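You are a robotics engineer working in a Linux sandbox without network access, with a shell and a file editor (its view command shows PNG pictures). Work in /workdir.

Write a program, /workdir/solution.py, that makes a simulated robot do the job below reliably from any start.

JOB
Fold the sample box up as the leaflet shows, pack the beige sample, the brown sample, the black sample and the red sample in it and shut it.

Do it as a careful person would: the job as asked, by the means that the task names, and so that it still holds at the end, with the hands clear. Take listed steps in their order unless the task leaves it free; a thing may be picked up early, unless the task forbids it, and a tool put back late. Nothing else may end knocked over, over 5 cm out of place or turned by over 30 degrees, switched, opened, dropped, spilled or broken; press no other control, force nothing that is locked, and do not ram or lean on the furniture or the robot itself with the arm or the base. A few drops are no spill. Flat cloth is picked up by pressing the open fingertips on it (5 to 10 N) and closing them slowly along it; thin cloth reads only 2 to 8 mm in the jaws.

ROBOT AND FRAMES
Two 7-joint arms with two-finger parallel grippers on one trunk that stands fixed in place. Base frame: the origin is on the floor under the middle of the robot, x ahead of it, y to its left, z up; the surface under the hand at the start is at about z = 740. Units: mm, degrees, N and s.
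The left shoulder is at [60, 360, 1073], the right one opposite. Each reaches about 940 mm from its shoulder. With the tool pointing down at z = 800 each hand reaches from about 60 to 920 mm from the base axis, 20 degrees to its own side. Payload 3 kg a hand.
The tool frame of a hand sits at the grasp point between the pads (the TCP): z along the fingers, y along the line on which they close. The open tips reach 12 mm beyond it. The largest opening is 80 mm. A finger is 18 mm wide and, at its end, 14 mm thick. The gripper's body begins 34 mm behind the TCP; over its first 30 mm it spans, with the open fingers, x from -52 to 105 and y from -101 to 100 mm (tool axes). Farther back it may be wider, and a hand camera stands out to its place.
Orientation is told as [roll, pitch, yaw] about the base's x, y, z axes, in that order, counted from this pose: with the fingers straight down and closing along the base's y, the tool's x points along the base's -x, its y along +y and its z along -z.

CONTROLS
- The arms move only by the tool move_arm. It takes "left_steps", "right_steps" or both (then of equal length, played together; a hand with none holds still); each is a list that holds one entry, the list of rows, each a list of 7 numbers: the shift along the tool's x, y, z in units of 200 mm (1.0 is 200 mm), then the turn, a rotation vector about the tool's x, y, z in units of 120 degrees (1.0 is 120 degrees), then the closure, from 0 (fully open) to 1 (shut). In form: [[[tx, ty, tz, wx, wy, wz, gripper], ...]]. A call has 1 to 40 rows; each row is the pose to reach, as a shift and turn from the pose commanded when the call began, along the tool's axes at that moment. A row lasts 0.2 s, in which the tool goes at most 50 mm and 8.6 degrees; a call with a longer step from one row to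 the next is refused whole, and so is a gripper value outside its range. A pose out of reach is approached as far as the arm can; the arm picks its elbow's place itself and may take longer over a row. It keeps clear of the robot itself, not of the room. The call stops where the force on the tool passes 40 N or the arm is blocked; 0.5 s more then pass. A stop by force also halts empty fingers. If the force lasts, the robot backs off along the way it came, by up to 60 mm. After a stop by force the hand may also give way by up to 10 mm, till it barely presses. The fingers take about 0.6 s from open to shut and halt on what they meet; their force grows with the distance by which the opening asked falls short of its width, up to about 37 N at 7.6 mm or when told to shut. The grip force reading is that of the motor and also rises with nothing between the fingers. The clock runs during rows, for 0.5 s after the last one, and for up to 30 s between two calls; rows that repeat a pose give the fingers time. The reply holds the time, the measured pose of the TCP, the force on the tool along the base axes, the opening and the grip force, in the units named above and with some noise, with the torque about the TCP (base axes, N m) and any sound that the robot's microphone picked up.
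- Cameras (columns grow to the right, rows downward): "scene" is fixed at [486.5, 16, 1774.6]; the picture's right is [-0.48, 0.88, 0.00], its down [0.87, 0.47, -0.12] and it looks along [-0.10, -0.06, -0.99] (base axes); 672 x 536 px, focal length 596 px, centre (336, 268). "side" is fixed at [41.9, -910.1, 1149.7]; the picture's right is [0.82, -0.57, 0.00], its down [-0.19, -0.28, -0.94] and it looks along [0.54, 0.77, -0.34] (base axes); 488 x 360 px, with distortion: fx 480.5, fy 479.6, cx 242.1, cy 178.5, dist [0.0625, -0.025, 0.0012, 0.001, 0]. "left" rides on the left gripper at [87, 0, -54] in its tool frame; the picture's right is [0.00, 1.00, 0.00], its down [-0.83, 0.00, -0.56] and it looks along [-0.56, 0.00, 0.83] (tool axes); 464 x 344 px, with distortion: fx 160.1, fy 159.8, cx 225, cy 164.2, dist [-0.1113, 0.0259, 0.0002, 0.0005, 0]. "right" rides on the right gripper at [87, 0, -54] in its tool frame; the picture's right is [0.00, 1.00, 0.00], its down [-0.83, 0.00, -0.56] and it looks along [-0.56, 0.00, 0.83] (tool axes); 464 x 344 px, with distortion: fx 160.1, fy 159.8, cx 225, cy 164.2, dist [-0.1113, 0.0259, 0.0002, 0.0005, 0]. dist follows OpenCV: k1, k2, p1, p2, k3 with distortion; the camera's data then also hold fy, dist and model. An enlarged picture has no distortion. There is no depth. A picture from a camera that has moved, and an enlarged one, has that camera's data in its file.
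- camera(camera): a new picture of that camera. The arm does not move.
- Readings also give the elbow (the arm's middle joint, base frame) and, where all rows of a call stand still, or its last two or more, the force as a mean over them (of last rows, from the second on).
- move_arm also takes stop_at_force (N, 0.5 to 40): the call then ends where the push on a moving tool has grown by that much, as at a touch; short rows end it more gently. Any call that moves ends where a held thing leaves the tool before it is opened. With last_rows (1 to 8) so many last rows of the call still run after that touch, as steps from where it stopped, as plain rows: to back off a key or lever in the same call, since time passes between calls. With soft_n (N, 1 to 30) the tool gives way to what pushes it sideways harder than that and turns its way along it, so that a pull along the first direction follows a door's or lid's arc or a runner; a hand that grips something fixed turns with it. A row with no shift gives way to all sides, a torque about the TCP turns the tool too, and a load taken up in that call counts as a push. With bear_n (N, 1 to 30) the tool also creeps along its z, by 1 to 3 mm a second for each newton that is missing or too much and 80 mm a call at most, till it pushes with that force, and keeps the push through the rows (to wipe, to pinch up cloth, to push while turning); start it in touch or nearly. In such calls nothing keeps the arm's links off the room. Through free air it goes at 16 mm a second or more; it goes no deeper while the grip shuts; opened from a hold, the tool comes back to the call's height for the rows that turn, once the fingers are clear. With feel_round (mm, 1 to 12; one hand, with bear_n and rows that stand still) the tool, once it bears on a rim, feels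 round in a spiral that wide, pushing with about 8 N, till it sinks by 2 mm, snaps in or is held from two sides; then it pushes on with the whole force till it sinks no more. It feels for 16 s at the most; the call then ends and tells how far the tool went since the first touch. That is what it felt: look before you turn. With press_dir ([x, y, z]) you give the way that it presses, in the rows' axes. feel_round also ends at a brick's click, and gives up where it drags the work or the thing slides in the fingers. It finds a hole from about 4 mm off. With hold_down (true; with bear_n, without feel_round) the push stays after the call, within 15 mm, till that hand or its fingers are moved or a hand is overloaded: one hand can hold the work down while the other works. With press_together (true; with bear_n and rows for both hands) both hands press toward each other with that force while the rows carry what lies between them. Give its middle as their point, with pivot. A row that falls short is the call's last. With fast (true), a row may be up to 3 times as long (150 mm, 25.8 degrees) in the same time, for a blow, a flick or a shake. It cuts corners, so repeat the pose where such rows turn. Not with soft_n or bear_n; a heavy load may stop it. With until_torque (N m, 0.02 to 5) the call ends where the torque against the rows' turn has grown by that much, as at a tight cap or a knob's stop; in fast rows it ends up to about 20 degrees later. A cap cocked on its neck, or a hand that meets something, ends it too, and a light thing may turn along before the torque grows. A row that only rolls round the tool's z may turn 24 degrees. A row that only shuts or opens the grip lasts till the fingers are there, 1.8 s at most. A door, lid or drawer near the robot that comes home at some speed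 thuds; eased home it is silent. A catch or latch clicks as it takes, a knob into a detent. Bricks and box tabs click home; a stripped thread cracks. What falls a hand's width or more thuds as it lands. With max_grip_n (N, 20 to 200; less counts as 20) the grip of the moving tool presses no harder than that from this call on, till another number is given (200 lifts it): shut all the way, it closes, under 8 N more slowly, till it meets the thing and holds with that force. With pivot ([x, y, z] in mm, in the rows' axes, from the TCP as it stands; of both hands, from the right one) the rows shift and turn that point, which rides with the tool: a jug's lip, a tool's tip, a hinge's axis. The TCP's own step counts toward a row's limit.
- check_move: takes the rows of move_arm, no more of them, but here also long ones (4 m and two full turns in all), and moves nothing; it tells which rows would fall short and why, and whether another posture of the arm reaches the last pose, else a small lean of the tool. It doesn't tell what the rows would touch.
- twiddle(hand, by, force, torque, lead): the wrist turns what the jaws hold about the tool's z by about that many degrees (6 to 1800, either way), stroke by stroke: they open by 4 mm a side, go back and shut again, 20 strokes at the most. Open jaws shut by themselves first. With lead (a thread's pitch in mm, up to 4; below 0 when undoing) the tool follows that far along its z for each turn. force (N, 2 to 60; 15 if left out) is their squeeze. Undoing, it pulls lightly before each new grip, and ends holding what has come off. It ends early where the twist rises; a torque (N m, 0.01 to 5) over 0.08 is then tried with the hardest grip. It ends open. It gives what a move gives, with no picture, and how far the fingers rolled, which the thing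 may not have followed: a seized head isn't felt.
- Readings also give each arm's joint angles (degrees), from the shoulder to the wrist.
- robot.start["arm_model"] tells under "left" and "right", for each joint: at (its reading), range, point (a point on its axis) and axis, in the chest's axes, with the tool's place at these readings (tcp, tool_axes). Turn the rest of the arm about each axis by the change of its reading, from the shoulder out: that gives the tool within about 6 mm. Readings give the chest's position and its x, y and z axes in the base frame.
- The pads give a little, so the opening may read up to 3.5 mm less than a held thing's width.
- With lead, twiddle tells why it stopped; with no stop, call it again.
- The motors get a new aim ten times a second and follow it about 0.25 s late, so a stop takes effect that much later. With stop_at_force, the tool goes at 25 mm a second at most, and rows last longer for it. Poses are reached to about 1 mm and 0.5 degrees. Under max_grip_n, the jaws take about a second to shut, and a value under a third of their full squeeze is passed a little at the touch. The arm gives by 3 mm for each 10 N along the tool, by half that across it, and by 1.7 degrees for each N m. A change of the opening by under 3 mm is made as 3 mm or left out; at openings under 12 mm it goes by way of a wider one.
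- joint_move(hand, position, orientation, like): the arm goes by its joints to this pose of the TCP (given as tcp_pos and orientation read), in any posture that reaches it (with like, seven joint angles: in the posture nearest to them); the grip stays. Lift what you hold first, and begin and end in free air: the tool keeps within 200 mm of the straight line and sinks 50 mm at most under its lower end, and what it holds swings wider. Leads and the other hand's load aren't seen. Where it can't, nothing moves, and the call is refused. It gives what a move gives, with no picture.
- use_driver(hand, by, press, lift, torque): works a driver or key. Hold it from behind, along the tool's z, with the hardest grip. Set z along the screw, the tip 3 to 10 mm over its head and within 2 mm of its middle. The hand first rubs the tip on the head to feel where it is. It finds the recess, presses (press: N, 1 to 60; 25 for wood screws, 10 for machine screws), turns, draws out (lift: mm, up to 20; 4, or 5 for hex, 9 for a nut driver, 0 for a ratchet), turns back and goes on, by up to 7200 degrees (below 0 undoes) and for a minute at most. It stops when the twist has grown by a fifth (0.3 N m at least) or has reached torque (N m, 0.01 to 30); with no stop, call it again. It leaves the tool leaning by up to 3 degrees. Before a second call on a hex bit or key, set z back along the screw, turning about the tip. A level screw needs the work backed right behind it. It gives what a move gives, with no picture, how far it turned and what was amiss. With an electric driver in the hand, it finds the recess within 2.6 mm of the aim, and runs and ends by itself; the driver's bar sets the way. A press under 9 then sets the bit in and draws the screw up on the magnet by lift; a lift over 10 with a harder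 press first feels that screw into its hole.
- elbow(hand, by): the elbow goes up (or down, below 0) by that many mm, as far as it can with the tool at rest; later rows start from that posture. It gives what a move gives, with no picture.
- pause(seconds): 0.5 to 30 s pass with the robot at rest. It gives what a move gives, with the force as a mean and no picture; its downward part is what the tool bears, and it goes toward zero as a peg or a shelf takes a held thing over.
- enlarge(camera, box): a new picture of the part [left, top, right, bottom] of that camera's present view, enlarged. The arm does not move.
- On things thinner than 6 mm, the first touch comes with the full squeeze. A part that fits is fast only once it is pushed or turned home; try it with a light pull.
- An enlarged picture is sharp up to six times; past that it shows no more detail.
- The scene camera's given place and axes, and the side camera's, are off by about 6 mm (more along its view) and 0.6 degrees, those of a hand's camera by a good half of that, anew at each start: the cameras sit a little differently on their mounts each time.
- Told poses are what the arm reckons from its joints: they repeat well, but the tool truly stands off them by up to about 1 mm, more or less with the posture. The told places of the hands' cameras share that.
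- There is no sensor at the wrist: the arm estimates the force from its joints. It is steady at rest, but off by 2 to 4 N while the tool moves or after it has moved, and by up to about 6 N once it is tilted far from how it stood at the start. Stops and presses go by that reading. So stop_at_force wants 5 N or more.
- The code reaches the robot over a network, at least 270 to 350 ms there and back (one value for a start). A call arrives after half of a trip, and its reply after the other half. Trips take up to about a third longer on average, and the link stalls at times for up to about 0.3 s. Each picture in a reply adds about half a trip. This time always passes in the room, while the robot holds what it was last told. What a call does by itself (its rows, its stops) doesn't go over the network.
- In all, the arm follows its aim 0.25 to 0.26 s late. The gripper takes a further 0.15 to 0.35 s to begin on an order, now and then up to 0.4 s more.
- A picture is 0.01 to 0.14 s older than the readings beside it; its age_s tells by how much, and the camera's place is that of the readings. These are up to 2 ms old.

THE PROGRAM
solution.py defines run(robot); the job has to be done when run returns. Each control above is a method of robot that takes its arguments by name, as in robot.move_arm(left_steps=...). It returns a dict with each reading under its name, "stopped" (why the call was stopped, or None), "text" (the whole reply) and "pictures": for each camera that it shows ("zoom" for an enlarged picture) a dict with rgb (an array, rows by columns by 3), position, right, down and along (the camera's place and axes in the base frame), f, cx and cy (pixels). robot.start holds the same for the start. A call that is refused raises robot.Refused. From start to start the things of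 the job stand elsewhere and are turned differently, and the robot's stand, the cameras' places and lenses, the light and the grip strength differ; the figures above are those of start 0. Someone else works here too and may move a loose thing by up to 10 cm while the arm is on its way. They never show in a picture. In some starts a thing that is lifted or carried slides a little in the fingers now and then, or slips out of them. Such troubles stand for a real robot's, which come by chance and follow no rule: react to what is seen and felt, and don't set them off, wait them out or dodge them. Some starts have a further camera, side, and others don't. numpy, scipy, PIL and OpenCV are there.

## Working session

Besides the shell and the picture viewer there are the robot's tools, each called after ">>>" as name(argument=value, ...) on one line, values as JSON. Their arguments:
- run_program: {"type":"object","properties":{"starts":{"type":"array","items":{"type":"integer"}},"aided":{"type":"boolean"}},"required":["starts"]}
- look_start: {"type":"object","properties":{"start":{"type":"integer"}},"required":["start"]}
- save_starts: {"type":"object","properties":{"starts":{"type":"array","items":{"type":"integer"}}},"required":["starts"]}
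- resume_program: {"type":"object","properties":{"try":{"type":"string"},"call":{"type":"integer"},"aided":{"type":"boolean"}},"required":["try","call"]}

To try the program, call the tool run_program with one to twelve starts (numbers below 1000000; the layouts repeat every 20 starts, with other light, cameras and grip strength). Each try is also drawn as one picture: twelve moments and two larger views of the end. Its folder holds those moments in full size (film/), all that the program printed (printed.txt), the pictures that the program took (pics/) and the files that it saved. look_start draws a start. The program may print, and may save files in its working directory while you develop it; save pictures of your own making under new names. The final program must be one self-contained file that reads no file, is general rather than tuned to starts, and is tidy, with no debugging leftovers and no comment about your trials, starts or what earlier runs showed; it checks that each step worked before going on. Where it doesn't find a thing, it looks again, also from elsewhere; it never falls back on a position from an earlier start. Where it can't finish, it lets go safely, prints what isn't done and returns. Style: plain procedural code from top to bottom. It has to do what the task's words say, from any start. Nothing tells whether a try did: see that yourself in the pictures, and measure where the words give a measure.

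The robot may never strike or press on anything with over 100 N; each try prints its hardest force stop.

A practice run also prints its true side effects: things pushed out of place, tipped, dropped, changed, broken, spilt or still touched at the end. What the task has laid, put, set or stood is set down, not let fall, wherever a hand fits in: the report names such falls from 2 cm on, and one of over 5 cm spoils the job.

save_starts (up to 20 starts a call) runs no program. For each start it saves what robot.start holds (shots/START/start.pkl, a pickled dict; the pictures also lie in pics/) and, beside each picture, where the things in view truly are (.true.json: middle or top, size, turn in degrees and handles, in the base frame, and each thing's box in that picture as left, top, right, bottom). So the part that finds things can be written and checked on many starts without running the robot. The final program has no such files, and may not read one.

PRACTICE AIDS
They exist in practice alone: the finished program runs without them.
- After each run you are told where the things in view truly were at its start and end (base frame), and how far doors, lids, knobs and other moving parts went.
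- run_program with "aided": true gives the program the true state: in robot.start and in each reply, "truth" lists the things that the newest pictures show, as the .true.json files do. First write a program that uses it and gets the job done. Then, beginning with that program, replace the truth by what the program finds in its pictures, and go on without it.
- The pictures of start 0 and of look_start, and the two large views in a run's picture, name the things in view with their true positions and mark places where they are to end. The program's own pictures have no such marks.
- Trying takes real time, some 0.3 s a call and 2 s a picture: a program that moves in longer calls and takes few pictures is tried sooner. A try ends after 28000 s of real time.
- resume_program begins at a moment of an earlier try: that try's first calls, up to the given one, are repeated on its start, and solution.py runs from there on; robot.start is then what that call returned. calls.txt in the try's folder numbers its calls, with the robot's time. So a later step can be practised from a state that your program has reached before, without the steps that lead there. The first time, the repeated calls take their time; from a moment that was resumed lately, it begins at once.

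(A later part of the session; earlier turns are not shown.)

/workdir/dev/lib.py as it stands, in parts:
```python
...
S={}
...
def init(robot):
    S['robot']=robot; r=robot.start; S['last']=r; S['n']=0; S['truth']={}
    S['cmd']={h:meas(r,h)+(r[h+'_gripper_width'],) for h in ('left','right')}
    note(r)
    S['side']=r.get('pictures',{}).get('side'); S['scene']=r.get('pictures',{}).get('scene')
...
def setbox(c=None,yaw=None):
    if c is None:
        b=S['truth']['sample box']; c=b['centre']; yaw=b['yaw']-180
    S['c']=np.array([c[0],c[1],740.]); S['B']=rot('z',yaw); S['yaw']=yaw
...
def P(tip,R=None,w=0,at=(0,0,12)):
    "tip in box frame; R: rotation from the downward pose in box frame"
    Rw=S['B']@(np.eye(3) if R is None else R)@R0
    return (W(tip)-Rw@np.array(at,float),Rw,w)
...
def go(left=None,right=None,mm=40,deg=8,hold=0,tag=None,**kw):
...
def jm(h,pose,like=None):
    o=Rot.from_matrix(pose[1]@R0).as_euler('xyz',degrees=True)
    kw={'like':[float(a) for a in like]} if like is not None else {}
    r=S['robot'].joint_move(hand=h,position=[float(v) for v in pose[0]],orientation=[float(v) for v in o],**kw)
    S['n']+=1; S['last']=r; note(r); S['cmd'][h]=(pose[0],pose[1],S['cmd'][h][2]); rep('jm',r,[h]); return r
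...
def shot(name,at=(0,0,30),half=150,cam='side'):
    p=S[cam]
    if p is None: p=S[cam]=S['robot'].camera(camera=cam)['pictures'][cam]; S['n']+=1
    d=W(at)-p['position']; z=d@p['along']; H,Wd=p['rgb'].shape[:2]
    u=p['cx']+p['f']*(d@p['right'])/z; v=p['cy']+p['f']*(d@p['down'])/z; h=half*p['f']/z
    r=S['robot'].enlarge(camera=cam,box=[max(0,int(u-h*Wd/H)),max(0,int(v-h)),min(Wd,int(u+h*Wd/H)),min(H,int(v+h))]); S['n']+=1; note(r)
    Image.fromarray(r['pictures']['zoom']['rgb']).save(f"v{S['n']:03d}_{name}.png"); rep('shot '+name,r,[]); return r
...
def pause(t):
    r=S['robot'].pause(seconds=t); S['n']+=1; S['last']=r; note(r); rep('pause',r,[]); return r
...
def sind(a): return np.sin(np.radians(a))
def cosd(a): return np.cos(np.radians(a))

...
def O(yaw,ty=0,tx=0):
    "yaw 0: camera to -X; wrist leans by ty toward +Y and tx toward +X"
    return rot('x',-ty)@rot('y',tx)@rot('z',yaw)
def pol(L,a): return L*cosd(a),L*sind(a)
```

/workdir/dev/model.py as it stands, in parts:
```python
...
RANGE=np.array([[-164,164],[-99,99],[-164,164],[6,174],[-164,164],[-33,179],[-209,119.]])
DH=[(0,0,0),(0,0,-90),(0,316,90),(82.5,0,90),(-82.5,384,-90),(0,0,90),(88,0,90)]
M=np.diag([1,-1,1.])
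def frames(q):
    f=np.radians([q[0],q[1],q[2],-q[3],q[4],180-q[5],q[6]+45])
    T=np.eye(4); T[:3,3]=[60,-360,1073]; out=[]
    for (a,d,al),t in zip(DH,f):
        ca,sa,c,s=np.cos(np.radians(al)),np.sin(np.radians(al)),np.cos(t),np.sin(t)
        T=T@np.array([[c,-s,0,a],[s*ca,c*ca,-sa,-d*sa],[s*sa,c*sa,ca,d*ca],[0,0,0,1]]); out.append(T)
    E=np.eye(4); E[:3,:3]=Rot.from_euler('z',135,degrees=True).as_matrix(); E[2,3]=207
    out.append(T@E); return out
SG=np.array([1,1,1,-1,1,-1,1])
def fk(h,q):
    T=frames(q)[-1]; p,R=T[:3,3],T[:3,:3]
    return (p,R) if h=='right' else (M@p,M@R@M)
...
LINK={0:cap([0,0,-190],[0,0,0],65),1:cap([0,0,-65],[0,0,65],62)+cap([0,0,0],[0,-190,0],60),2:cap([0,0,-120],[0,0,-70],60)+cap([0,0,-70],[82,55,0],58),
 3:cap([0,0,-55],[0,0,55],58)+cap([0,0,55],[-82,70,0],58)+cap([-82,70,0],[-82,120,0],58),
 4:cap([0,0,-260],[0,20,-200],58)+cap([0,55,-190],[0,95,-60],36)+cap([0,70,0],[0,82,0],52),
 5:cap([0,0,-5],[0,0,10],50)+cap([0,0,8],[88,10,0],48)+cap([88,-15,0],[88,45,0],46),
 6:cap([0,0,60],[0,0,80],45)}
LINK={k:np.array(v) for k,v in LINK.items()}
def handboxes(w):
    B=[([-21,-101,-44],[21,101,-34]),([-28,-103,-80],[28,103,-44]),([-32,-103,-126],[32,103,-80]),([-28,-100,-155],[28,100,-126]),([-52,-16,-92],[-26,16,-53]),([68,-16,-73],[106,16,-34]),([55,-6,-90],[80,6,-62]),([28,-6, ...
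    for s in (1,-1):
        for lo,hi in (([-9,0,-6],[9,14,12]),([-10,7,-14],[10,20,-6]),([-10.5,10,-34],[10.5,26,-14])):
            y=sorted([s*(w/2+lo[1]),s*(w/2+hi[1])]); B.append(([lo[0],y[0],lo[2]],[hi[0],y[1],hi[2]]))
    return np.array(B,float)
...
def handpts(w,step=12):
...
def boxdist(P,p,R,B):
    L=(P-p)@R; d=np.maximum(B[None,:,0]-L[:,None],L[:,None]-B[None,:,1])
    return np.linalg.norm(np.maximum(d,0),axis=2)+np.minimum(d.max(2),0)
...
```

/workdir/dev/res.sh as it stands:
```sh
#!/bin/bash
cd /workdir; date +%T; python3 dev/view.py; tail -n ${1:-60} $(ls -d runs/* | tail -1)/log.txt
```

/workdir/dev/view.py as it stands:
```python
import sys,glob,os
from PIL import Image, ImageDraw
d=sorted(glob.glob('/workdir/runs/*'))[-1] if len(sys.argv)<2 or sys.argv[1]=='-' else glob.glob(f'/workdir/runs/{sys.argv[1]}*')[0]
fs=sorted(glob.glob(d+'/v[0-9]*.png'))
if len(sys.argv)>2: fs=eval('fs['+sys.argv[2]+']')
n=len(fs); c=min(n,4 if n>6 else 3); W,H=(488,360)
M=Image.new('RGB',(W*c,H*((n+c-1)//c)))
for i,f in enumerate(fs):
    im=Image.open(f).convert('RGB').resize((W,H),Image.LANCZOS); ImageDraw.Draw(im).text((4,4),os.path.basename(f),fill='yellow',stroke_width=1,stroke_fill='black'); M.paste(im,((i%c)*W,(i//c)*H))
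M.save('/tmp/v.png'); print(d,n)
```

View /workdir/runs/015_start17/film.png

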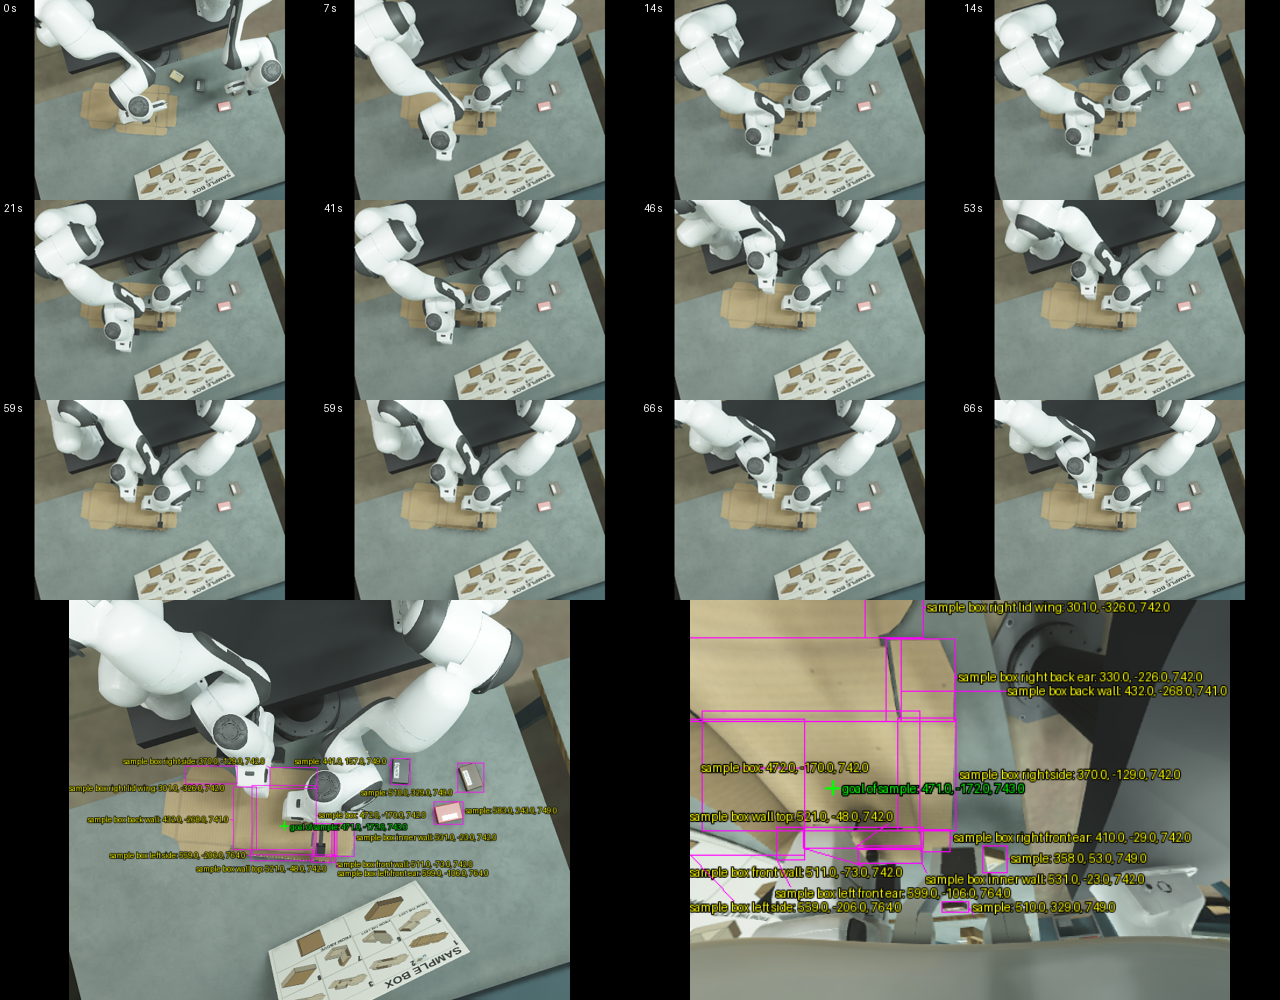

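```bash
cd /workdir; cat > dev/pol.py <<'E'
import sys,glob; sys.path.insert(0,'dev')
from model import *
np.set_printoptions(precision=0,suppress=True,linewidth=200)
R0=np.diag([-1.,1,-1])
def step(h,p,R,q,Wt,bias=0,rest=None):
    if h=='left': p,R=M@p,M@R@M
    q=np.array(q,float)
    for k in range(12):
        F=frames(q); T=F[-1]
        e=np.r_[(p-T[:3,3])/300,Rot.from_matrix(R@T[:3,:3].T).as_rotvec()]
        J=np.array([np.r_[np.cross(f[:3,2],T[:3,3]-f[:3,3])/300,f[:3,2]]*s for f,s in zip(F[:7],SG)]).T
        Ji=(J*Wt).T@np.linalg.inv((J*Wt)@J.T+1e-5*np.eye(6)); dq=Ji@e
        if k==0 and bias: dq+=(np.eye(7)-Ji@J)@np.radians(rest-q)*bias
        n=np.abs(dq).max(); dq*=min(1,0.2/n); q=np.clip(q+np.degrees(dq),RANGE[:,0],RANGE[:,1])
        if k and np.linalg.norm(e)<1e-4: break
    return q
for run,h,o in (('015','right',17),('015','left',1),('012','right',17)):
    D=np.loadtxt(glob.glob(f'runs/{run}*')[0]+'/joints.txt')[:,o:o+16]
    print(run,h)
    for a,b in zip(D[:-1],D[1:]):
        if np.abs(a[6:13]-b[6:13]).max()<4: continue
        pa,Ra=fk(h,a[6:13]); pb,Rb=fk(h,b[6:13]); rv=Rot.from_matrix(Ra.T@Rb).as_rotvec(); q=a[6:13]
        for t in np.linspace(0,1,16)[1:]: q=step(h,pa+(pb-pa)*t,Ra@Rot.from_rotvec(rv*t).as_matrix(),q,np.ones(7))
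        print(a[6:13],'->',b[6:13],'minnorm',q)
E
python3 dev/pol.py
```

```text
015 right
[  9.  13.   1. 129.  -1.  38. -58.] -> [  2.  19.   7. 132.  15.  25. -73.] minnorm [  2.  19.   7. 132.  15.  25. -73.]
[  2.  19.   7. 132.  15.  25. -73.] -> [  1.  33.   9. 129.  16.  14. -76.] minnorm [  1.  33.   8. 129.  16.  14. -76.]
[  1.  33.   9. 130.  16.  12. -76.] -> [  1.  28.   9. 133.  16.  14. -75.] minnorm [  1.  28.   9. 133.  16.  14. -75.]
[  1.  28.   9. 133.  16.  14. -75.] -> [  2.  33.   8. 129.  17.  14. -77.] minnorm [  1.  33.   9. 129.  15.  13. -76.]
[  2.  33.   8. 129.  17.  14. -77.] -> [  2.  26.   9. 136.  17.  14. -75.] minnorm [  3.  26.   9. 136.  18.  14. -75.]
[  2.  25.  12. 141.  19.  10. -75.] -> [  2.  16.   9. 136.  15.  23. -72.] minnorm [  3.  16.   8. 136.  15.  23. -73.]
[  2.  16.   9. 136.  15.  23. -72.] -> [ 21.  -9.  28. 172.  48.  10. -66.] minnorm [ 21.  -9.  28. 172.  48.  10. -66.]
[ 21.  -9.  28. 172.  48.  10. -66.] -> [  38.   20.   12.  151.  120.   -1. -141.] minnorm [  38.   20.   13.  151.  121.   -1. -142.]
[  38.   20.   12.  151.  120.   -1. -141.] -> [  58.   20.   -5.  153.  114.    5. -131.] minnorm [  40.   20.   10.  150.  122.   -0. -143.]
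[  58.   20.   -5.  153.  114.    5. -131.] -> [  53.   15.   -3.  156.   99.    4. -118.] minnorm [  53.   15.   -3.  156.   99.    4. -118.]
[  53.   15.   -3.  156.   99.    4. -118.] -> [  79.   23.  -25.  154.  112.   12. -124.] minnorm [  58.   21.   -6.  152.  117.    6. -133.]
[  79.   23.  -25.  154.  112.   12. -124.] -> [  82.   17.  -34.  157.   94.   12. -111.] minnorm [  75.   15.  -27.  157.   93.   10. -111.]
[  78.   21.  -35.  154.   92.   16. -114.] -> [ 65.  -8. -29. 173.  13.   6. -46.] minnorm [ 67.  -8. -32. 173.  11.   6. -45.]
015 left
[ 23.  27.  23. 110. -14.  46. -57.] -> [  19.   44.   24.  112.  -49.   25. -120.] minnorm [  19.   43.   24.  112.  -49.   25. -120.]
012 right
[ 12.  14.   4. 133.  -2.  32. -50.] -> [ 13.  31.   3. 131.  -5.  19. -48.] minnorm [ 14.  31.   3. 131.  -4.  19. -49.]
[ 12.  32.   4. 130.  -4.  19. -50.] -> [ 20.  30.  -3. 134.  -9.  12. -43.] minnorm [ 20.  30.  -3. 134.  -9.  12. -43.]
[ 20.  30.  -3. 134.  -9.  12. -43.] -> [ 34.  30. -16. 138. -14.   3. -34.] minnorm [ 35.  30. -16. 138. -14.   3. -34.]
[ 34.  30. -16. 138. -14.   3. -34.] -> [ 53.  34. -32. 141. -14.  -6. -27.] minnorm [ 53.  34. -32. 141. -14.  -6. -27.]
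[ 53.  34. -32. 141. -14.  -6. -27.] -> [ 64.  38. -41. 143. -11. -10. -24.] minnorm [ 65.  38. -41. 143. -11. -10. -24.]
[ 64.  38. -41. 143. -11. -10. -24.] -> [ 14.  31.   2. 131.  -9.  16. -45.] minnorm [ 15.  31.   2. 131.  -8.  16. -46.]
[ 13.  31.   4. 132.  -8.  17. -46.] -> [ 31.  30. -14. 137. -17.   4. -32.] minnorm [ 31.  30. -14. 137. -16.   4. -32.]
[ 31.  30. -14. 137. -17.   4. -32.] -> [ 60.  36. -38. 142. -16.  -9. -22.] minnorm [ 60.  36. -38. 142. -16.  -9. -22.]
[ 60.  36. -38. 142. -16.  -9. -22.] -> [ 67.  40. -42. 144. -13. -12. -20.] minnorm [ 67.  40. -43. 144. -13. -12. -20.]
[ 69.  41. -43. 145. -12. -13. -19.] -> [ 57.  34. -35. 142. -17.  -7. -22.] minnorm [ 57.  34. -35. 142. -17.  -7. -23.]
[ 57.  34. -35. 142. -17.  -7. -22.] -> [ 70.  42. -43. 145. -12. -14. -19.] minnorm [ 70.  42. -43. 145. -12. -14. -19.]
[ 70.  42. -43. 145. -12. -14. -19.] -> [ 65.  38. -41. 144. -14. -11. -20.] minnorm [ 65.  38. -41. 144. -14. -11. -20.]
[ 65.  38. -41. 144. -14. -11. -20.] -> [ 29.  21. -11. 139. -13.  13. -38.] minnorm [ 30.  21. -12. 139. -11.  13. -39.]
```

```bash
cd /workdir
cat > dev/kin.py <<'E'
import numpy as np
from scipy.spatial.transform import Rotation as Rot
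from model import RANGE,DH,M,SG,LINK,handboxes,handpts,boxdist
E7=np.eye(4); E7[:3,:3]=Rot.from_euler('z',135,degrees=True).as_matrix(); E7[2,3]=207
def frames(q):
    f=np.radians(q*SG+[0,0,0,0,0,180,45]); N=len(q)
    T=np.tile(np.eye(4),(N,1,1)); T[:,:3,3]=[60,-360,1073]; out=[]
    for k,(a,d,al) in enumerate(DH):
        ca,sa,c,s=np.cos(np.radians(al)),np.sin(np.radians(al)),np.cos(f[:,k]),np.sin(f[:,k])
        A=np.zeros((N,4,4)); A[:,0,0]=c; A[:,0,1]=-s; A[:,0,3]=a; A[:,1,0]=s*ca; A[:,1,1]=c*ca; A[:,1,2]=-sa; A[:,1,3]=-d*sa
        A[:,2,0]=s*sa; A[:,2,1]=c*sa; A[:,2,2]=ca; A[:,2,3]=d*ca; A[:,3,3]=1
        T=T@A; out.append(T)
    out.append(T@E7); return np.stack(out,1)
def ik(h,p,R,q,free=np.ones(7),it=30):
    if h=='left': p,R=M@p,M@R@M
    q=np.array(q,float)
    for k in range(it):
        F=frames(q); T=F[:,7]
        e=np.c_[(p-T[:,:3,3])/300,Rot.from_matrix(R@T[:,:3,:3].transpose(0,2,1)).as_rotvec()]
        if np.abs(e).max()<3e-4: break
        z=F[:,:7,:3,2]; J=(np.concatenate([np.cross(z,T[:,None,:3,3]-F[:,:7,:3,3])/300,z],2)*(SG*free)[:,None])
        dq=(J@np.linalg.solve(J.transpose(0,2,1)@J+1e-4*np.eye(6),e[...,None]))[...,0]
        dq*=np.minimum(1,0.25/(np.abs(dq).max(1,keepdims=True)+1e-9)); q=np.clip(q+np.degrees(dq),RANGE[:,0],RANGE[:,1])
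    return q,np.linalg.norm(e,axis=1)*300
def postures(h,p,R,q3s):
    pp,RR=(M@p,M@R@M) if h=='left' else (p,R)
    az=np.degrees(np.arctan2(pp[1]+360,pp[0]-60)); yaw=np.degrees(np.arctan2(-RR[1,0],-RR[0,0])); yaw=(yaw+110)%360-110
    q=np.array([[az-0.7*s,35,s,120,-0.7*s,35,az-yaw+0.6*s] for s in q3s],float)
    return ik(h,p,R,q,np.array([1,1,0,1,1,1,1.]),60)
def follow(h,q,poses):
    Q=[];E=[]; a=poses[0]
    for b in poses:
        rv=Rot.from_matrix(a[1].T@b[1]).as_rotvec(); n=max(1,int(np.linalg.norm(b[0]-a[0])/30+np.linalg.norm(rv)/0.2))
        for t in np.arange(1,n+1)/n:
            ps=(a[0]+(b[0]-a[0])*t,a[1]@Rot.from_rotvec(rv*t).as_matrix(),b[2])
            q,e=ik(h,ps[0],ps[1],q,it=6); Q.append((q,ps)); E.append(e)
        a=b
    return Q,np.max(E,0)
def spheres(h,q):
    F=frames(q); S=np.concatenate([np.concatenate([np.einsum('kj,nij->nki',v[:,:3],F[:,k,:3,:3])+F[:,None,k,:3,3],np.broadcast_to(v[:,3:],(len(q),len(v),1))],2) for k,v in LINK.items() if k>=2],1)
    if h=='left': S[...,1]*=-1
    return S
def tobox(S,pose): return (boxdist(S[...,:3].reshape(-1,3),pose[0],pose[1],handboxes(pose[2])).min(1).reshape(S.shape[:2])-S[...,3]).min(1)
def handgap(a,b): return boxdist(handpts(a[2])@a[1].T+a[0],b[0],b[1],handboxes(b[2])).min()
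def pairgap(ha,qa,pa,hb,qb,pb):
    A,B=spheres(ha,qa),spheres(hb,qb)
    D=(np.linalg.norm(A[:,None,:,None,:3]-B[None,:,None,:,:3],axis=4)-A[:,None,:,None,3]-B[None,:,None,:,3]).min((2,3))
    return np.minimum(D,np.minimum(tobox(A,pb)[:,None],tobox(B,pa)[None]))
def margin(q): return np.minimum(q-RANGE[:,0],RANGE[:,1]-q).min(1)
E
cat > dev/st1.py <<'E'
import sys; sys.path.insert(0,'dev')
from lib import *
import kin
np.set_printoptions(precision=0,suppress=True,linewidth=200)
Q3=[0,20,40,60,80,100]
def stage(hh,hp,hm,path,show=False):
    qh,eh=kin.postures(hh,hp[0],hp[1],Q3); qm,em=kin.postures(hm,path[0][0],path[0][1],Q3)
    Q,e=kin.follow(hm,qm,path); G=np.min([kin.pairgap(hh,qh,hp,hm,q,p) for q,p in Q],0)
    hg=min(kin.handgap(hp,p) for q,p in Q); mg=np.min([kin.margin(q) for q,p in Q],0)
    G[eh>1]=-99; G[:,(e>1)|(em>1)]=-99
    return G,hg,qh,Q,mg
if __name__=='__main__':
  for c in ([430,-150],[430,-50],[520,-150],[630,-100]):
    setbox(c,0)
    for sg in (1,-1):
        hp=P([0,100,3],O(0,0,10),80)
        Qf=lambda u,z,Y=-40: P([sg*(86.6+u+14),Y,z+1],O(90,0),0)
        G,hg,qh,Q,mg=stage('left',hp,'right',[Qf(52,100),Qf(52,0),Qf(20,33),Qf(-28,24),Qf(30,100)])
        print(c,sg,'hand gap',round(hg),'margins',kin.margin(qh),mg); print(G)
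        if c==[430,-150]: print(qh); print(Q[3][0])
E
python3 dev/st1.py
```

```text
[430, -150] 1 hand gap 4 margins [56. 55. 51. 34.  1.  0.] [33. 34. 36. 39. 22.  0.]
[[-15.  -2.  -2.  -2.  -2. -99.]
 [-10.  -2.  -2.  -2.  -2. -99.]
 [-10.  -2.  -2.  -2.  -2. -99.]
 [-10.  -2.  -2.  -2.  -2. -99.]
 [-10.  -2.  -2.  -2.  -2. -99.]
 [-99. -99. -99. -99. -99. -99.]]
[[  47.   36.    0.  118.   13.   33.   35.]
 [  25.   38.   20.  119.  -10.   33.   51.]
 [   5.   47.   40.  117.  -36.   39.   68.]
 [ -13.   65.   60.  114.  -63.   55.   82.]
 [ -25.   98.   80.  112.  -91.   84.   88.]
 [ -23.   99.  100.  118. -115.  116.   88.]]
[[  18.   34.    0.  125.    0.   21.  -72.]
 [   2.   35.   14.  124.  -21.   23.  -57.]
 [ -14.   40.   29.  122.  -41.   28.  -44.]
 [ -32.   50.   47.  120.  -62.   39.  -32.]
 [ -50.   77.   69.  118.  -87.   65.  -25.]
 [ -56.   99.   80.  118. -103.   85.  -27.]]
[430, -150] -1 hand gap 5 margins [56. 55. 51. 34.  1.  0.] [0. 0. 0. 0. 2. 2.]
[[-99. -99. -99. -99. -68.  25.]
 [-99. -99. -99. -99. -48.  32.]
 [-99. -99. -99. -99. -14.  32.]
 [-99. -99. -99. -99.  16.  32.]
 [-99. -99. -99. -99.  27.  32.]
 [-99. -99. -99. -99. -99. -99.]]
[[  47.   36.    0.  118.   13.   33.   35.]
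 [  25.   38.   20.  119.  -10.   33.   51.]
 [   5.   47.   40.  117.  -36.   39.   68.]
 [ -13.   65.   60.  114.  -63.   55.   82.]
 [ -25.   98.   80.  112.  -91.   84.   88.]
 [ -23.   99.  100.  118. -115.  116.   88.]]
[[  38.   17.    0.  173.    0.   -9.  -52.]
 [  37.   17.    3.  173.    4.   -9.  -55.]
 [  36.   17.    4.  173.    6.   -9.  -57.]
 [  41.   17.   -5.  173.   -9.   -9.  -45.]
 [ -57.  -38.  123.  162.   99.   32. -119.]
 [ -47.   38.   57.  162.  -99.   32.   15.]]
[430, -50] 1 hand gap 4 margins [42. 42. 44. 40.  0.  0.] [42. 43. 45. 43. 19.  0.]
[[-16.  -2.  -2.  -2.  -2. -99.]
 [ -2.  -2.  -2.  -2.  -2. -99.]
 [ -2.  -2.  -2.  -2.  -2. -99.]
 [ -2.  -2.  -2.  -2.  -2. -99.]
 [-99. -99. -99. -99. -99. -99.]
 [-99. -99. -99. -99. -99. -99.]]
[430, -50] -1 hand gap 5 margins [42. 42. 44. 40.  0.  0.] [ 8.  8.  8.  9. 11. 11.]
[[  7.   7.   7.   7. -11. -99.]
 [ 32.  32.  32.  32.   0. -99.]
 [ 32.  32.  32.  32.  32. -99.]
 [ 32.  32.  32.  32.  32. -99.]
 [-99. -99. -99. -99. -99. -99.]
 [-99. -99. -99. -99. -99. -99.]]
[520, -150] 1 hand gap 4 margins [56. 53. 45. 29.  4.  0.] [50. 51. 48. 36. 15.  0.]
[[-24.  -2.  -2.  -2.  -2. -99.]
 [-15.  -2.  -2.  -2.  -2. -99.]
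 [-15.  -2.  -2.  -2.  -2. -99.]
 [-15.  -2.  -2.  -2.  -2. -99.]
 [-15.  -2.  -2.  -2.  -2. -99.]
 [-99. -99. -99. -99. -99. -99.]]
[520, -150] -1 hand gap 5 margins [56. 53. 45. 29.  4.  0.] [ 9.  9.  9. 10. 10. 11.]
[[ 20.  20.  20.  20. -99.  20.]
 [ 32.  32.  32.  32. -99.  32.]
 [ 32.  32.  32.  32. -99.  32.]
 [ 32.  32.  32.  32. -99.  32.]
 [ 32.  32.  32.  32. -99.  32.]
 [-99. -99. -99. -99. -99. -99.]]
[630, -100] 1 hand gap 4 margins [47. 44. 37. 23.  5.  0.] [36. 34. 29. 19.  7.  0.]
[[-35. -16.  -2.  -2.  -2. -99.]
 [-12.  -2.  -2.  -2.  -2. -99.]
 [-12.  -2.  -2.  -2.  -2. -99.]
 [-12.  -2.  -2.  -2.  -2. -99.]
 [-12.  -2.  -2.  -2.  -2. -99.]
 [-99. -99. -99. -99. -99. -99.]]
[630, -100] -1 hand gap 5 margins [47. 44. 37. 23.  5.  0.] [31. 31. 32. 33. 32. 31.]
[[  7.   7.   7.   7.   7. -56.]
 [ 31.  31.  31.  31.  31. -56.]
 [ 32.  32.  32.  32.  32. -42.]
 [ 32.  32.  32.  32.  32. -26.]
 [ 32.  32.  32.  32.  32. -18.]
 [-99. -99. -99. -99. -99. -99.]]
```

```bash
cd /workdir; python3 - <<'E'
import json,glob,pickle,numpy as np
for i in range(20):
    T={}
    S=[]
    for f in glob.glob(f'shots/{i}/pics/*.true.json'):
        d=json.load(open(f)); d=d if isinstance(d,list) else d.get('things',d)
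        for t in d:
            if t['name']=='sample':
                if t['centre'][:2] not in S: S.append(t['centre'][:2])
            else: T[t['name']]=t
    p=pickle.load(open(f'shots/{i}/start.pkl','rb'))['pictures']
    b=T['sample box']; l=T.get('leaflet',{})
    print(i,b['centre'][:2],(b['yaw']-180+180)%360-180,'leaf',l.get('centre'),l.get('yaw'),'side',np.round(p['side']['position']),'S',[[int(a) for a in s] for s in S])
E
```

```text
0 [405.0, -167.0] 11.0 leaf [727.0, -374.0, 873.0] -98.0 side [  42. -910. 1150.] S [[653, 170], [431, 160], [575, 78], [629, -69]]
1 [358.0, -285.0] 3.0 leaf [734.0, -181.0, 873.0] -90.0 side [   88. -1027.  1089.] S [[443, -17], [361, 87], [345, 220], [609, 140]]
2 [542.0, -235.0] -1.0 leaf None None side [ 166. -918. 1198.] S [[728, 211], [499, 140], [535, 24], [801, 21]]
3 [562.0, -94.0] 25.0 leaf [858.0, -122.0, 873.0] -77.0 side [ -57.  747. 1086.] S [[462, 308], [385, 152], [603, 279], [502, 170]]
4 [608.0, -133.0] 11.0 leaf [855.0, -166.0, 873.0] -81.0 side [  142. -1245.  1369.] S [[411, 203], [406, -32], [525, 257], [546, 141]]
5 [388.0, -197.0] -6.0 leaf [706.0, -84.0, 873.0] -83.0 side [  11. -943. 1118.] S [[542, 206], [336, 262], [448, 137], [356, 118]]
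6 [465.0, -190.0] -13.0 leaf None None side [ 100. -945. 1049.] S [[649, 236], [547, 210], [480, 102], [355, 128]]
7 [410.0, -145.0] -12.0 leaf None None side [  27. -842. 1200.] S [[483, 99], [392, 235], [588, 62], [612, 271]]
8 [550.0, -262.0] 18.0 leaf [805.0, -201.0, 873.0] -85.0 side [    6. -1411.  1140.] S [[358, 60], [400, 184], [514, 247], [602, 67]]
9 [447.0, -175.0] -29.0 leaf [791.0, -28.0, 873.0] -100.0 side [ 206. 1177. 1107.] S [[339, 335], [494, 144], [498, 252], [353, 159]]
10 [433.0, -218.0] -18.0 leaf None None side [ 115. -902. 1265.] S [[584, 112], [447, 320], [462, 149], [339, 40]]
11 [454.0, -85.0] 2.0 leaf [809.0, -133.0, 873.0] -83.0 side [  49.  660. 1200.] S [[551, 307], [514, 168], [594, 212], [687, 142]]
12 [433.0, -136.0] 39.0 leaf [855.0, -78.0, 873.0] -76.0 side [  409. -1659.  1400.] S [[347, 308], [435, 181], [547, 171], [347, 150]]
13 [531.0, -254.0] 3.0 leaf None None side [ -244. -1249.  1246.] S [[401, 0], [296, -169], [512, 185], [522, 97]]
14 [477.0, -167.0] 8.0 leaf None None side [ 132.  754. 1257.] S [[431, 154], [498, 349], [571, 116], [577, 233]]
15 [568.0, -189.0] -26.0 leaf None None side [  568. -1058.  1050.] S [[656, 59], [576, 125], [699, 187], [754, 88]]
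16 [447.0, -182.0] -24.0 leaf [829.0, -237.0, 873.0] -92.0 side [ 114.  612. 1198.] S [[580, 124], [417, 94], [496, 151], [647, -9]]
17 [467.0, -171.0] -21.0 leaf None None side [  93. -834. 1264.] S [[358, 53], [510, 329], [441, 157], [583, 243]]
18 [500.0, -123.0] -14.0 leaf None None side [ 119.  676. 1193.] S [[681, 218], [537, 168], [688, 109], [444, 159]]
19 [660.0, -255.0] -7.0 leaf None None side [ 378.  727. 1114.] S [[799, 26], [615, 87], [643, 247], [765, 253]]
```

```bash
cd /workdir; cat > dev/mk.sh <<'E'
#!/bin/bash
cd /workdir; (sed '/^if __name__/,$d' dev/model.py; grep -v '^from model' dev/kin.py; cat dev/lib.py "$@") > solution.py; python3 -m py_compile solution.py
E
cat >> dev/lib.py <<'E'
def post(h,pose,q3=35):
    q,e=postures(h,pose[0],pose[1],[q3]); r=jm(h,pose,q[0])
    if abs(S['cmd'][h][2]-pose[2])>1: go(**{h:pose},hold=3,tag='grip')
    return r
def up(h,z=120):
    p,R,w=S['cmd'][h]; return (np.r_[p[:2],740+z+12],R,w)
def sidefold(h,sg,Y,R,hinge=86.6,L=47,top=143,wait=4,Yp=None):
    Q=lambda u,z: P([sg*(hinge+u+14),Y,z+0.5],R,0)
    G=lambda w,**k: go(**{h:w},**k)
    G([Q(L+5,80)],tag='over')
    G([Q(L+5,5)],tag='down')
    G([Q(L+4,-1),Q(L-6,-1)],mm=4,hold=1,tag='edge')
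    G([Q(*pol(L-6,a)) for a in (10,20,30,40)],mm=6,hold=1,tag='p1')
    G([Q(L+4,26),Q(L+4,0.5)],mm=10,hold=1,tag='rel')
    G([Q(L*cosd(a)-2.5,L*sind(a)-9.5) for a in (13,22,31,40,50,62,75)],mm=6,hold=1,tag='p2')
    G([Q(*pol(L-11,a)) for a in np.linspace(90,top,5)],mm=8,hold=1,tag='top')
    pause(wait)
    G([Q(*pol(L-11,110)),Q(25,L-10),Q(25,80)],mm=15,hold=1,tag='rel')
E
cat > dev/e1.py <<'E'
def run(robot):
    init(robot); setbox(); S['both']=1
    HL=O(0,0,10)
    post('right',P([150,-55,120],O(90,-5),0))
    post('left',P([0,100,120],HL,80))
    go(left=P([0,100,10],HL,80),tag='low')
    go(left=P([0,100,-7],HL,80),mm=4,hold=2,tag='hold')
    sidefold('right',1,-55,O(90,-5),top=146,wait=8)
    sidefold('right',-1,-55,O(90,-5),top=146,wait=2)
    shot('sides',(0,0,40),170)
    # back ears
    for sg,top in ((1,150),(-1,165)):
        R=O(90,-5)
        def E(a,r=36,z=27,k=0):
            c=np.array([sg*93,-78.2]); d=np.array([-sg*sind(a),-cosd(a)]); n=np.array([sg*cosd(a),-sind(a)])
            e=c+r*d+n*(1.3+k)+np.array([14*np.sign(n[0]),9*np.sign(n[1])])*np.minimum(1,np.abs(n)*4)
            return P([e[0],e[1],z],R,0)
        go(right=[up('right',80),E(0,z=80,k=8),E(0,k=8)],tag='at ear')
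        go(right=[E(a) for a in range(0,91,15)],mm=10,hold=1,tag='ear90')
        go(right=[E(a) for a in np.linspace(105,top,4)],mm=10,hold=1,tag='eartop')
        shot('ear',(0,-50,40),140)
        go(right=[E(120),E(100,r=70),up('right',80)],mm=15,hold=1,tag='rel')
    shot('ears',(0,0,40),170)
E
dev/mk.sh dev/e1.py
```

```text
(no output)
```

>>> run_program(starts=[18], aided=true)

```text
start 18: the program ran to its end; ended at 89 s after 35 calls; force stops 0; side effects: sample box is still touched; sample box inner is still touched; picture: runs/016_start18/film.png
truly, at the start (base frame, mm): sample box middle [500.0, -123.0, 741.0], turned 166.0 degrees; sample middle [681.0, 218.0, 749.0], turned 77.0 degrees; sample box inside top [500.0, -125.0, 743.0], turned 166.0 degrees; sample middle [537.0, 168.0, 749.0], turned 127.0 degrees; sample middle [688.0, 109.0, 749.0], turned -169.0 degrees; sample middle [444.0, 159.0, 749.0], turned -108.0 degrees; sample box back wall middle [476.0, -226.0, 741.0], turned to -0.0 degrees (shut 90.0, open 0.0); sample box right back ear middle [369.0, -200.0, 741.0], turned to 0.0 degrees (shut 90.0, open 0.0); sample box left back ear middle [583.0, -251.0, 741.0], turned to 0.0 degrees (shut 90.0, open 0.0); sample box right side middle [393.0, -98.0, 741.0], turned to -0.0 degrees (shut 90.0, open 0.0); sample box left side middle [607.0, -149.0, 741.0], turned to 0.0 degrees (shut 90.0, open 0.0); sample box lid middle [452.0, -323.0, 741.0], turned to -0.0 degrees (shut 90.0, open 0.0); sample box front wall middle [525.0, -21.0, 741.0], turned to -0.0 degrees (shut 90.0, open 0.0); sample box right lid wing middle [354.0, -303.0, 741.0], turned to 0.0 degrees (shut 90.0, open 0.0); sample box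 left lid wing middle [549.0, -349.0, 741.0], turned to 0.0 degrees (shut 90.0, open 0.0); sample box wall top middle [531.0, 5.0, 741.0], turned to -0.0 degrees (shut 90.0, open 0.0)
truly, at the end (base frame, mm): sample box middle [505.0, -126.0, 741.0], turned 167.0 degrees; sample middle [681.0, 218.0, 749.0], turned 77.0 degrees; sample box inside top [504.0, -127.0, 743.0], turned 167.0 degrees; sample middle [537.0, 168.0, 749.0], turned 127.0 degrees; sample middle [688.0, 109.0, 749.0], turned -169.0 degrees; sample middle [444.0, 159.0, 749.0], turned -108.0 degrees; sample box front wall middle [529.0, -23.0, 741.0], turned to -0.0 degrees (shut 90.0, open 0.0); sample box wall top middle [535.0, 3.0, 741.0], turned to -0.4 degrees (shut 90.0, open 0.0); sample box inner wall middle [541.0, 29.0, 741.0], turned to 0.4 degrees (shut 90.0, open 0.0); sample box left front ear middle [618.0, -42.0, 765.0], turned to -0.6 degrees (shut 90.0, open 0.0); sample box right side middle [398.0, -100.0, 745.0], turned to 7.6 degrees (shut 90.0, open 0.0); sample box right back ear middle [374.0, -202.0, 745.0], turned to 0.0 degrees (shut 90.0, open 0.0); sample box right front ear middle [423.0, 4.0, 745.0], turned to 1.1 degrees (shut 90.0, open 0.0); sample box back wall middle [481.0, -228.0, 741.0], turned to 0.0 degrees (shut 90.0, open 0.0); sample box left side middle [593.0, -146.0, 765.0], turned to 80.5 degrees (shut 90.0, open 0.0); sample box left back ear middle [549.0, -222.0, 769.0], turned to 76.7 degrees (shut 90.0, open 0.0)
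truly, parts that move: sample box back wall turns from 90 (shut) to 0 (open) degrees: -0 at the start, -0.9 to 0.1 on the way, 0 at the end; sample box right back ear turns from 90 (shut) to 0 (open) degrees: 0 at the start, 0 to 0 on the way, 0 at the end; sample box left back ear turns from 90 (shut) to 0 (open) degrees: 0 at the start, -10.9 to 144 on the way, 76.7 at the end; sample box right side turns from 90 (shut) to 0 (open) degrees: -0 at the start, -0 to 27.1 on the way, 7.6 at the end; sample box left side turns from 90 (shut) to 0 (open) degrees: 0 at the start, 0 to 139.7 on the way, 80.5 at the end; sample box lid turns from 90 (shut) to 0 (open) degrees: -0 at the start, -0 to -0 on the way, -0 at the end; sample box front wall turns from 90 (shut) to 0 (open) degrees: -0 at the start, -0 to 0.8 on the way, -0 at the end; sample box right lid wing turns from 90 (shut) to 0 (open) degrees: 0 at the start, 0 to 0 on the way, -0 at the end
```

```bash
cd /workdir; dev/res.sh | cut -c1-250; python3 dev/chk.py | sed -n '1,3p;8p;18p'
```

```text
22:52:33
/workdir/runs/016_start18 4
[1] jm 2.6 L F[-0.9  1.6 -1.8] R tip[150.2 -54.6 120. ] err[0.2 0.3 0. ] F[1.6 0.7 0.1] w79.9 g0 |   box[0. 0. 1.] dy0 tilt0 | 
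[2] grip 5.1 L F[-0.9  1.6 -1.8] R tip[150.3 -54.8 119.9] err[ 0.3  0.1 -0.1] F[ 1.8  0.8 -0.3] w0.0 g19 |   box[0. 0. 1.] dy0 tilt0 | 
[3] jm 8.0 L tip[  0.5  99.9 120. ] err[ 0.5 -0.1 -0. ] F[-0.1  0.2 -1. ] w79.9 g0 R F[0.7 0.4 0.3] |   box[0. 0. 1.] dy0 tilt0 | 
[4] low 9.6 L tip[  0.3 100.5  10.5] err[0.3 0.6 0.5] F[-1.5 -0.7 -2.6] w79.9 g0 R F[ 0.7 -0.1 -0.8] |   box[0. 0. 1.] dy0 tilt0 | 
[5] hold 12.0 L tip[  1.2 100.6   3.9] err[ 1.1  0.7 10.9] F[-8.4  2.6 24.5] w79.9 g0 R F[ 0.7 -0.2 -0.7] |   box[ 1.2 -0.7  1. ] dy0 tilt0 | 
[6] over 13.2 L F[-8.   2.1 24. ] R tip[152.1 -54.7  80.8] err[-0.5  0.3  0.3] F[ 0.3 -0.3 -0.1] w0.0 g19 |   box[ 1.2 -0.7  1. ] dy0 tilt0 | 
[7] down 14.4 L F[-8.3  2.5 25.2] R tip[151.6 -54.9   6.2] err[-1.   0.1  0.7] F[ 0.1  0.8 -0.4] w0.0 g19 |   box[ 1.2 -0.7  1. ] dy0 tilt0 | 
[8] edge 16.5 L F[-8.5  2.6 24.5] R tip[146.  -56.6   1. ] err[ 4.3 -1.6  1.5] F[12.2 -1.4 -0.4] w0.0 g19 |   box[ 0.2 -1.   1. ] dy0 tilt0 | 
[9] p1 19.2 L F[-9.2  3.4 25. ] R tip[135.1 -56.9  27.9] err[ 3.  -1.9  1.1] F[ 8.5 -2.6 -0.6] w0.0 g19 | sF=38  box[-0.7 -1.2  1. ] dy0 tilt0 | 
[10] rel 21.3 L F[-8.1  2.9 24.1] R tip[151.4 -54.4   1.3] err[-0.2  0.5  0.3] F[ 0.7 -0.8 -0.3] w0.0 g19 | sF=15  box[ 0.2 -1.   1. ] dy0 tilt0 | 
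[11] p2 25.2 L F[-8.   2.6 24.3] R tip[110.9 -55.   36.3] err[ 0.6 -0.  -0.1] F[ 3.8  0.7 -2.1] w0.0 g19 | sF=77  box[ 0.2 -1.   1. ] dy0 tilt0 | 
[12] top 28.2 L F[-7.2  2.4 23.8] R tip[ 72.5 -54.4  26.1] err[1.7 0.5 5.5] F[ 2.7 -1.5 10.2] w0.0 g19 | sF=138 efF=-6 ebF=-6  box[ 0.2 -1.   1. ] dy0 tilt0 | 
[13] pause 37.1 L F[-7.1  2.4 23.6] R F[ 2.7 -1.1  8.9] | sF=140 efF=-11 ebF=-11  box[ 0.2 -1.   1. ] dy0 tilt0 | 
[14] rel 39.8 L F[-7.3  2.4 23.9] R tip[125.1 -55.2  80.4] err[-0.5 -0.3 -0.1] F[ 1.9  0.5 -0.2] w0.0 g19 | sF=83  box[ 0.2 -1.   1. ] dy0 tilt0 | 
[15] over 42.2 L F[-6.9  2.2 24. ] R tip[-152.6  -55.    80.7] err[ 0.  -0.   0.2] F[ 1.6  0.3 -0.8] w0.0 g19 | sF=83  box[ 0.2 -1.   1. ] dy0 tilt0 | 
[16] down 44.2 L F[-6.2  1.8 23.4] R tip[-152.6  -55.1    6. ] err[ 0.1 -0.1  0.5] F[ 0.6 -0.6 -0.3] w0.0 g19 | sF=83  box[ 0.2 -1.   1. ] dy0 tilt0 | 
[17] edge 46.2 L F[-2.6  2.1 21.7] R tip[-144.1  -56.2   -0.1] err[-2.4 -1.2  0.4] F[-5.8 -2.1  1.2] w0.0 g18 | sF=83  box[ 2.4 -1.5  1. ] dy0 tilt0 | 
[18] p1 48.9 L F[ 1.   0.4 19.6] R tip[-134.5  -56.3   25.9] err[-2.4 -1.3 -0.9] F[-5.2 -1.7 -4. ] w0.0 g19 | sF=83 sN=27  box[ 5.6 -1.7  2. ] dy1 tilt1 | 
[19] rel 51.0 L F[ 0.8  0.2 20. ] R tip[-151.5  -54.5    1.1] err[0.1 0.5 0.1] F[ 0.9 -0.6  0.1] w0.0 g19 | sF=83 sN=8  box[ 5.6 -1.7  1. ] dy1 tilt0 | 
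[20] p2 54.9 L F[ 0.6  0.2 20. ] R tip[-110.7  -55.7   36.7] err[-0.4 -0.7  0.3] F[ 0.3 -0.8 -0.1] w0.0 g19 | sF=83 sN=8  box[ 5.6 -1.7  1. ] dy1 tilt0 | 
[21] top 58.0 L F[ 0.5  0.2 20.3] R tip[-71.2 -55.   20.2] err[-0.4 -0.  -0.4] F[ 0.5  0.  -0.5] w0.0 g19 | sF=83 sN=8  box[ 5.6 -1.7  1. ] dy1 tilt0 | 
[22] pause 60.9 L F[ 0.6  0.2 20.1] R F[ 0.5 -0.1 -0.6] | sF=83 sN=8  box[ 5.6 -1.7  1. ] dy1 tilt0 | 
[23] rel 63.6 L F[ 1.3  0.3 19.1] R tip[-125.9  -55.5   80.4] err[-0.3 -0.5 -0.1] F[ 1.1  0.7 -1. ] w0.0 g19 | sF=83 sN=8  box[ 5.6 -1.7  1. ] dy1 tilt0 | 
[24] shot sides  | sF=83 sN=8  box[ 5.6 -1.7  1. ] dy1 tilt0 | 
[25] at ear 67.2 L F[ 0.   0.3 21. ] R tip[ 116.3 -114.8   27.3] err[-0.  -0.6  0.3] F[ 1.  -0.5 -0.8] w0.0 g19 | sF=83  box[ 5.6 -1.7  1. ] dy1 tilt0 | 
[26] ear90 70.1 L F[ 0.4  0.3 20.3] R tip[ 56.7 -88.7  27.8] err[-0.3 -0.2  0.8] F[ 1.3 -0.3  0.4] w0.0 g18 | sF=89 ebF=90  box[ 5.6 -1.7  1. ] dy1 tilt0 | 
[27] eartop 72.2 L F[ 0.5  0.3 19.9] R tip[ 59.7 -57.   27.5] err[-0.2 -0.4  0.5] F[-0.3 -2.   0.4] w0.0 g19 | sF=81 sN=8 ebF=144  box[ 5.6 -1.7  1. ] dy1 tilt0 | 
[28] shot ear  | sF=81 sN=8 ebF=144  box[ 5.6 -1.7  1. ] dy1 tilt0 | 
[29] rel 76.0 L F[ 0.4  0.5 19.9] R tip[ 59.7 -56.4  80.4] err[-0.2  0.2  0.4] F[-0.4 -1.4 -1. ] w0.0 g19 | sF=80 sN=8 ebF=77  box[ 5.6 -1.7  1. ] dy1 tilt0 | 
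[30] at ear 79.1 L F[-0.1  0.9 20.4] R tip[-116.5 -113.8   27.1] err[-0.2  0.5  0.1] F[ 0.4  0.4 -0.5] w0.0 g19 | sF=80 sN=8  box[ 5.6 -1.7  1. ] dy1 tilt0 | 
[31] ear90 81.9 L F[ 0.2  0.5 19.8] R tip[-57.4 -88.3  26.9] err[-0.4  0.2 -0.1] F[ 1.1 -0.3 -1.1] w0.0 g19 | sN=8 ebF=77  box[ 5.6 -1.7  1. ] dy1 tilt0 | 
[32] eartop 84.6 L F[-0.   0.5 20.3] R tip[-68.6 -52.3  27.1] err[-0.2  0.5  0.1] F[ 1.2  0.1 -0.6] w0.0 g19 | sF=80 sN=8 ebF=77  box[ 5.6 -1.7  1. ] dy1 tilt0 | 
[33] shot ear  | sF=80 sN=8 ebF=77  box[ 5.6 -1.7  1. ] dy1 tilt0 | 
[34] rel 88.6 L F[ 0.1  0.7 20. ] R tip[-68.6 -52.9  80.2] err[-0.2 -0.1  0.2] F[ 1.3  0.4 -1.5] w0.0 g19 | sF=80 sN=8 ebF=77  box[ 5.6 -1.7  1. ] dy1 tilt0 | 
[35] shot ears  | sF=80 sN=8 ebF=77  box[ 5.6 -1.7  1. ] dy1 tilt0 | 
1 [ 579.  321. 1033.] [  2.  -2.   2. 127.   0.  55.   4.] [ 632. -213.  872.] [-20.  27.  34. 120. -18.  36. -51.] 361 Lhand-R5
2 [ 579.  321. 1033.] [  2.  -2.   2. 127.   0.  55.   4.] [ 632. -214.  872.] [-20.  27.  34. 120. -18.  36. -51.] 361 Lhand-R5
3 [527. -27. 872.] [  6.  35.  35. 106. -18.  55.  36.] [ 632. -214.  872.] [-20.  27.  34. 120. -18.  36. -51.] 30 Lhand-Rhand2
8 [527. -26. 756.] [ 12.  47.  28. 104. -24.  44.  39.] [ 628. -214.  753.] [-12.  41.  24. 117. -27.  24. -45.] 30 Lhand-Rhand2
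18 [531. -28. 756.] [ 12.  47.  28. 104. -24.  44.  40.] [ 356. -146.  778.] [  9.  17.  17. 160. -32.   1. -19.] 38 Lhand-Rhand1
```

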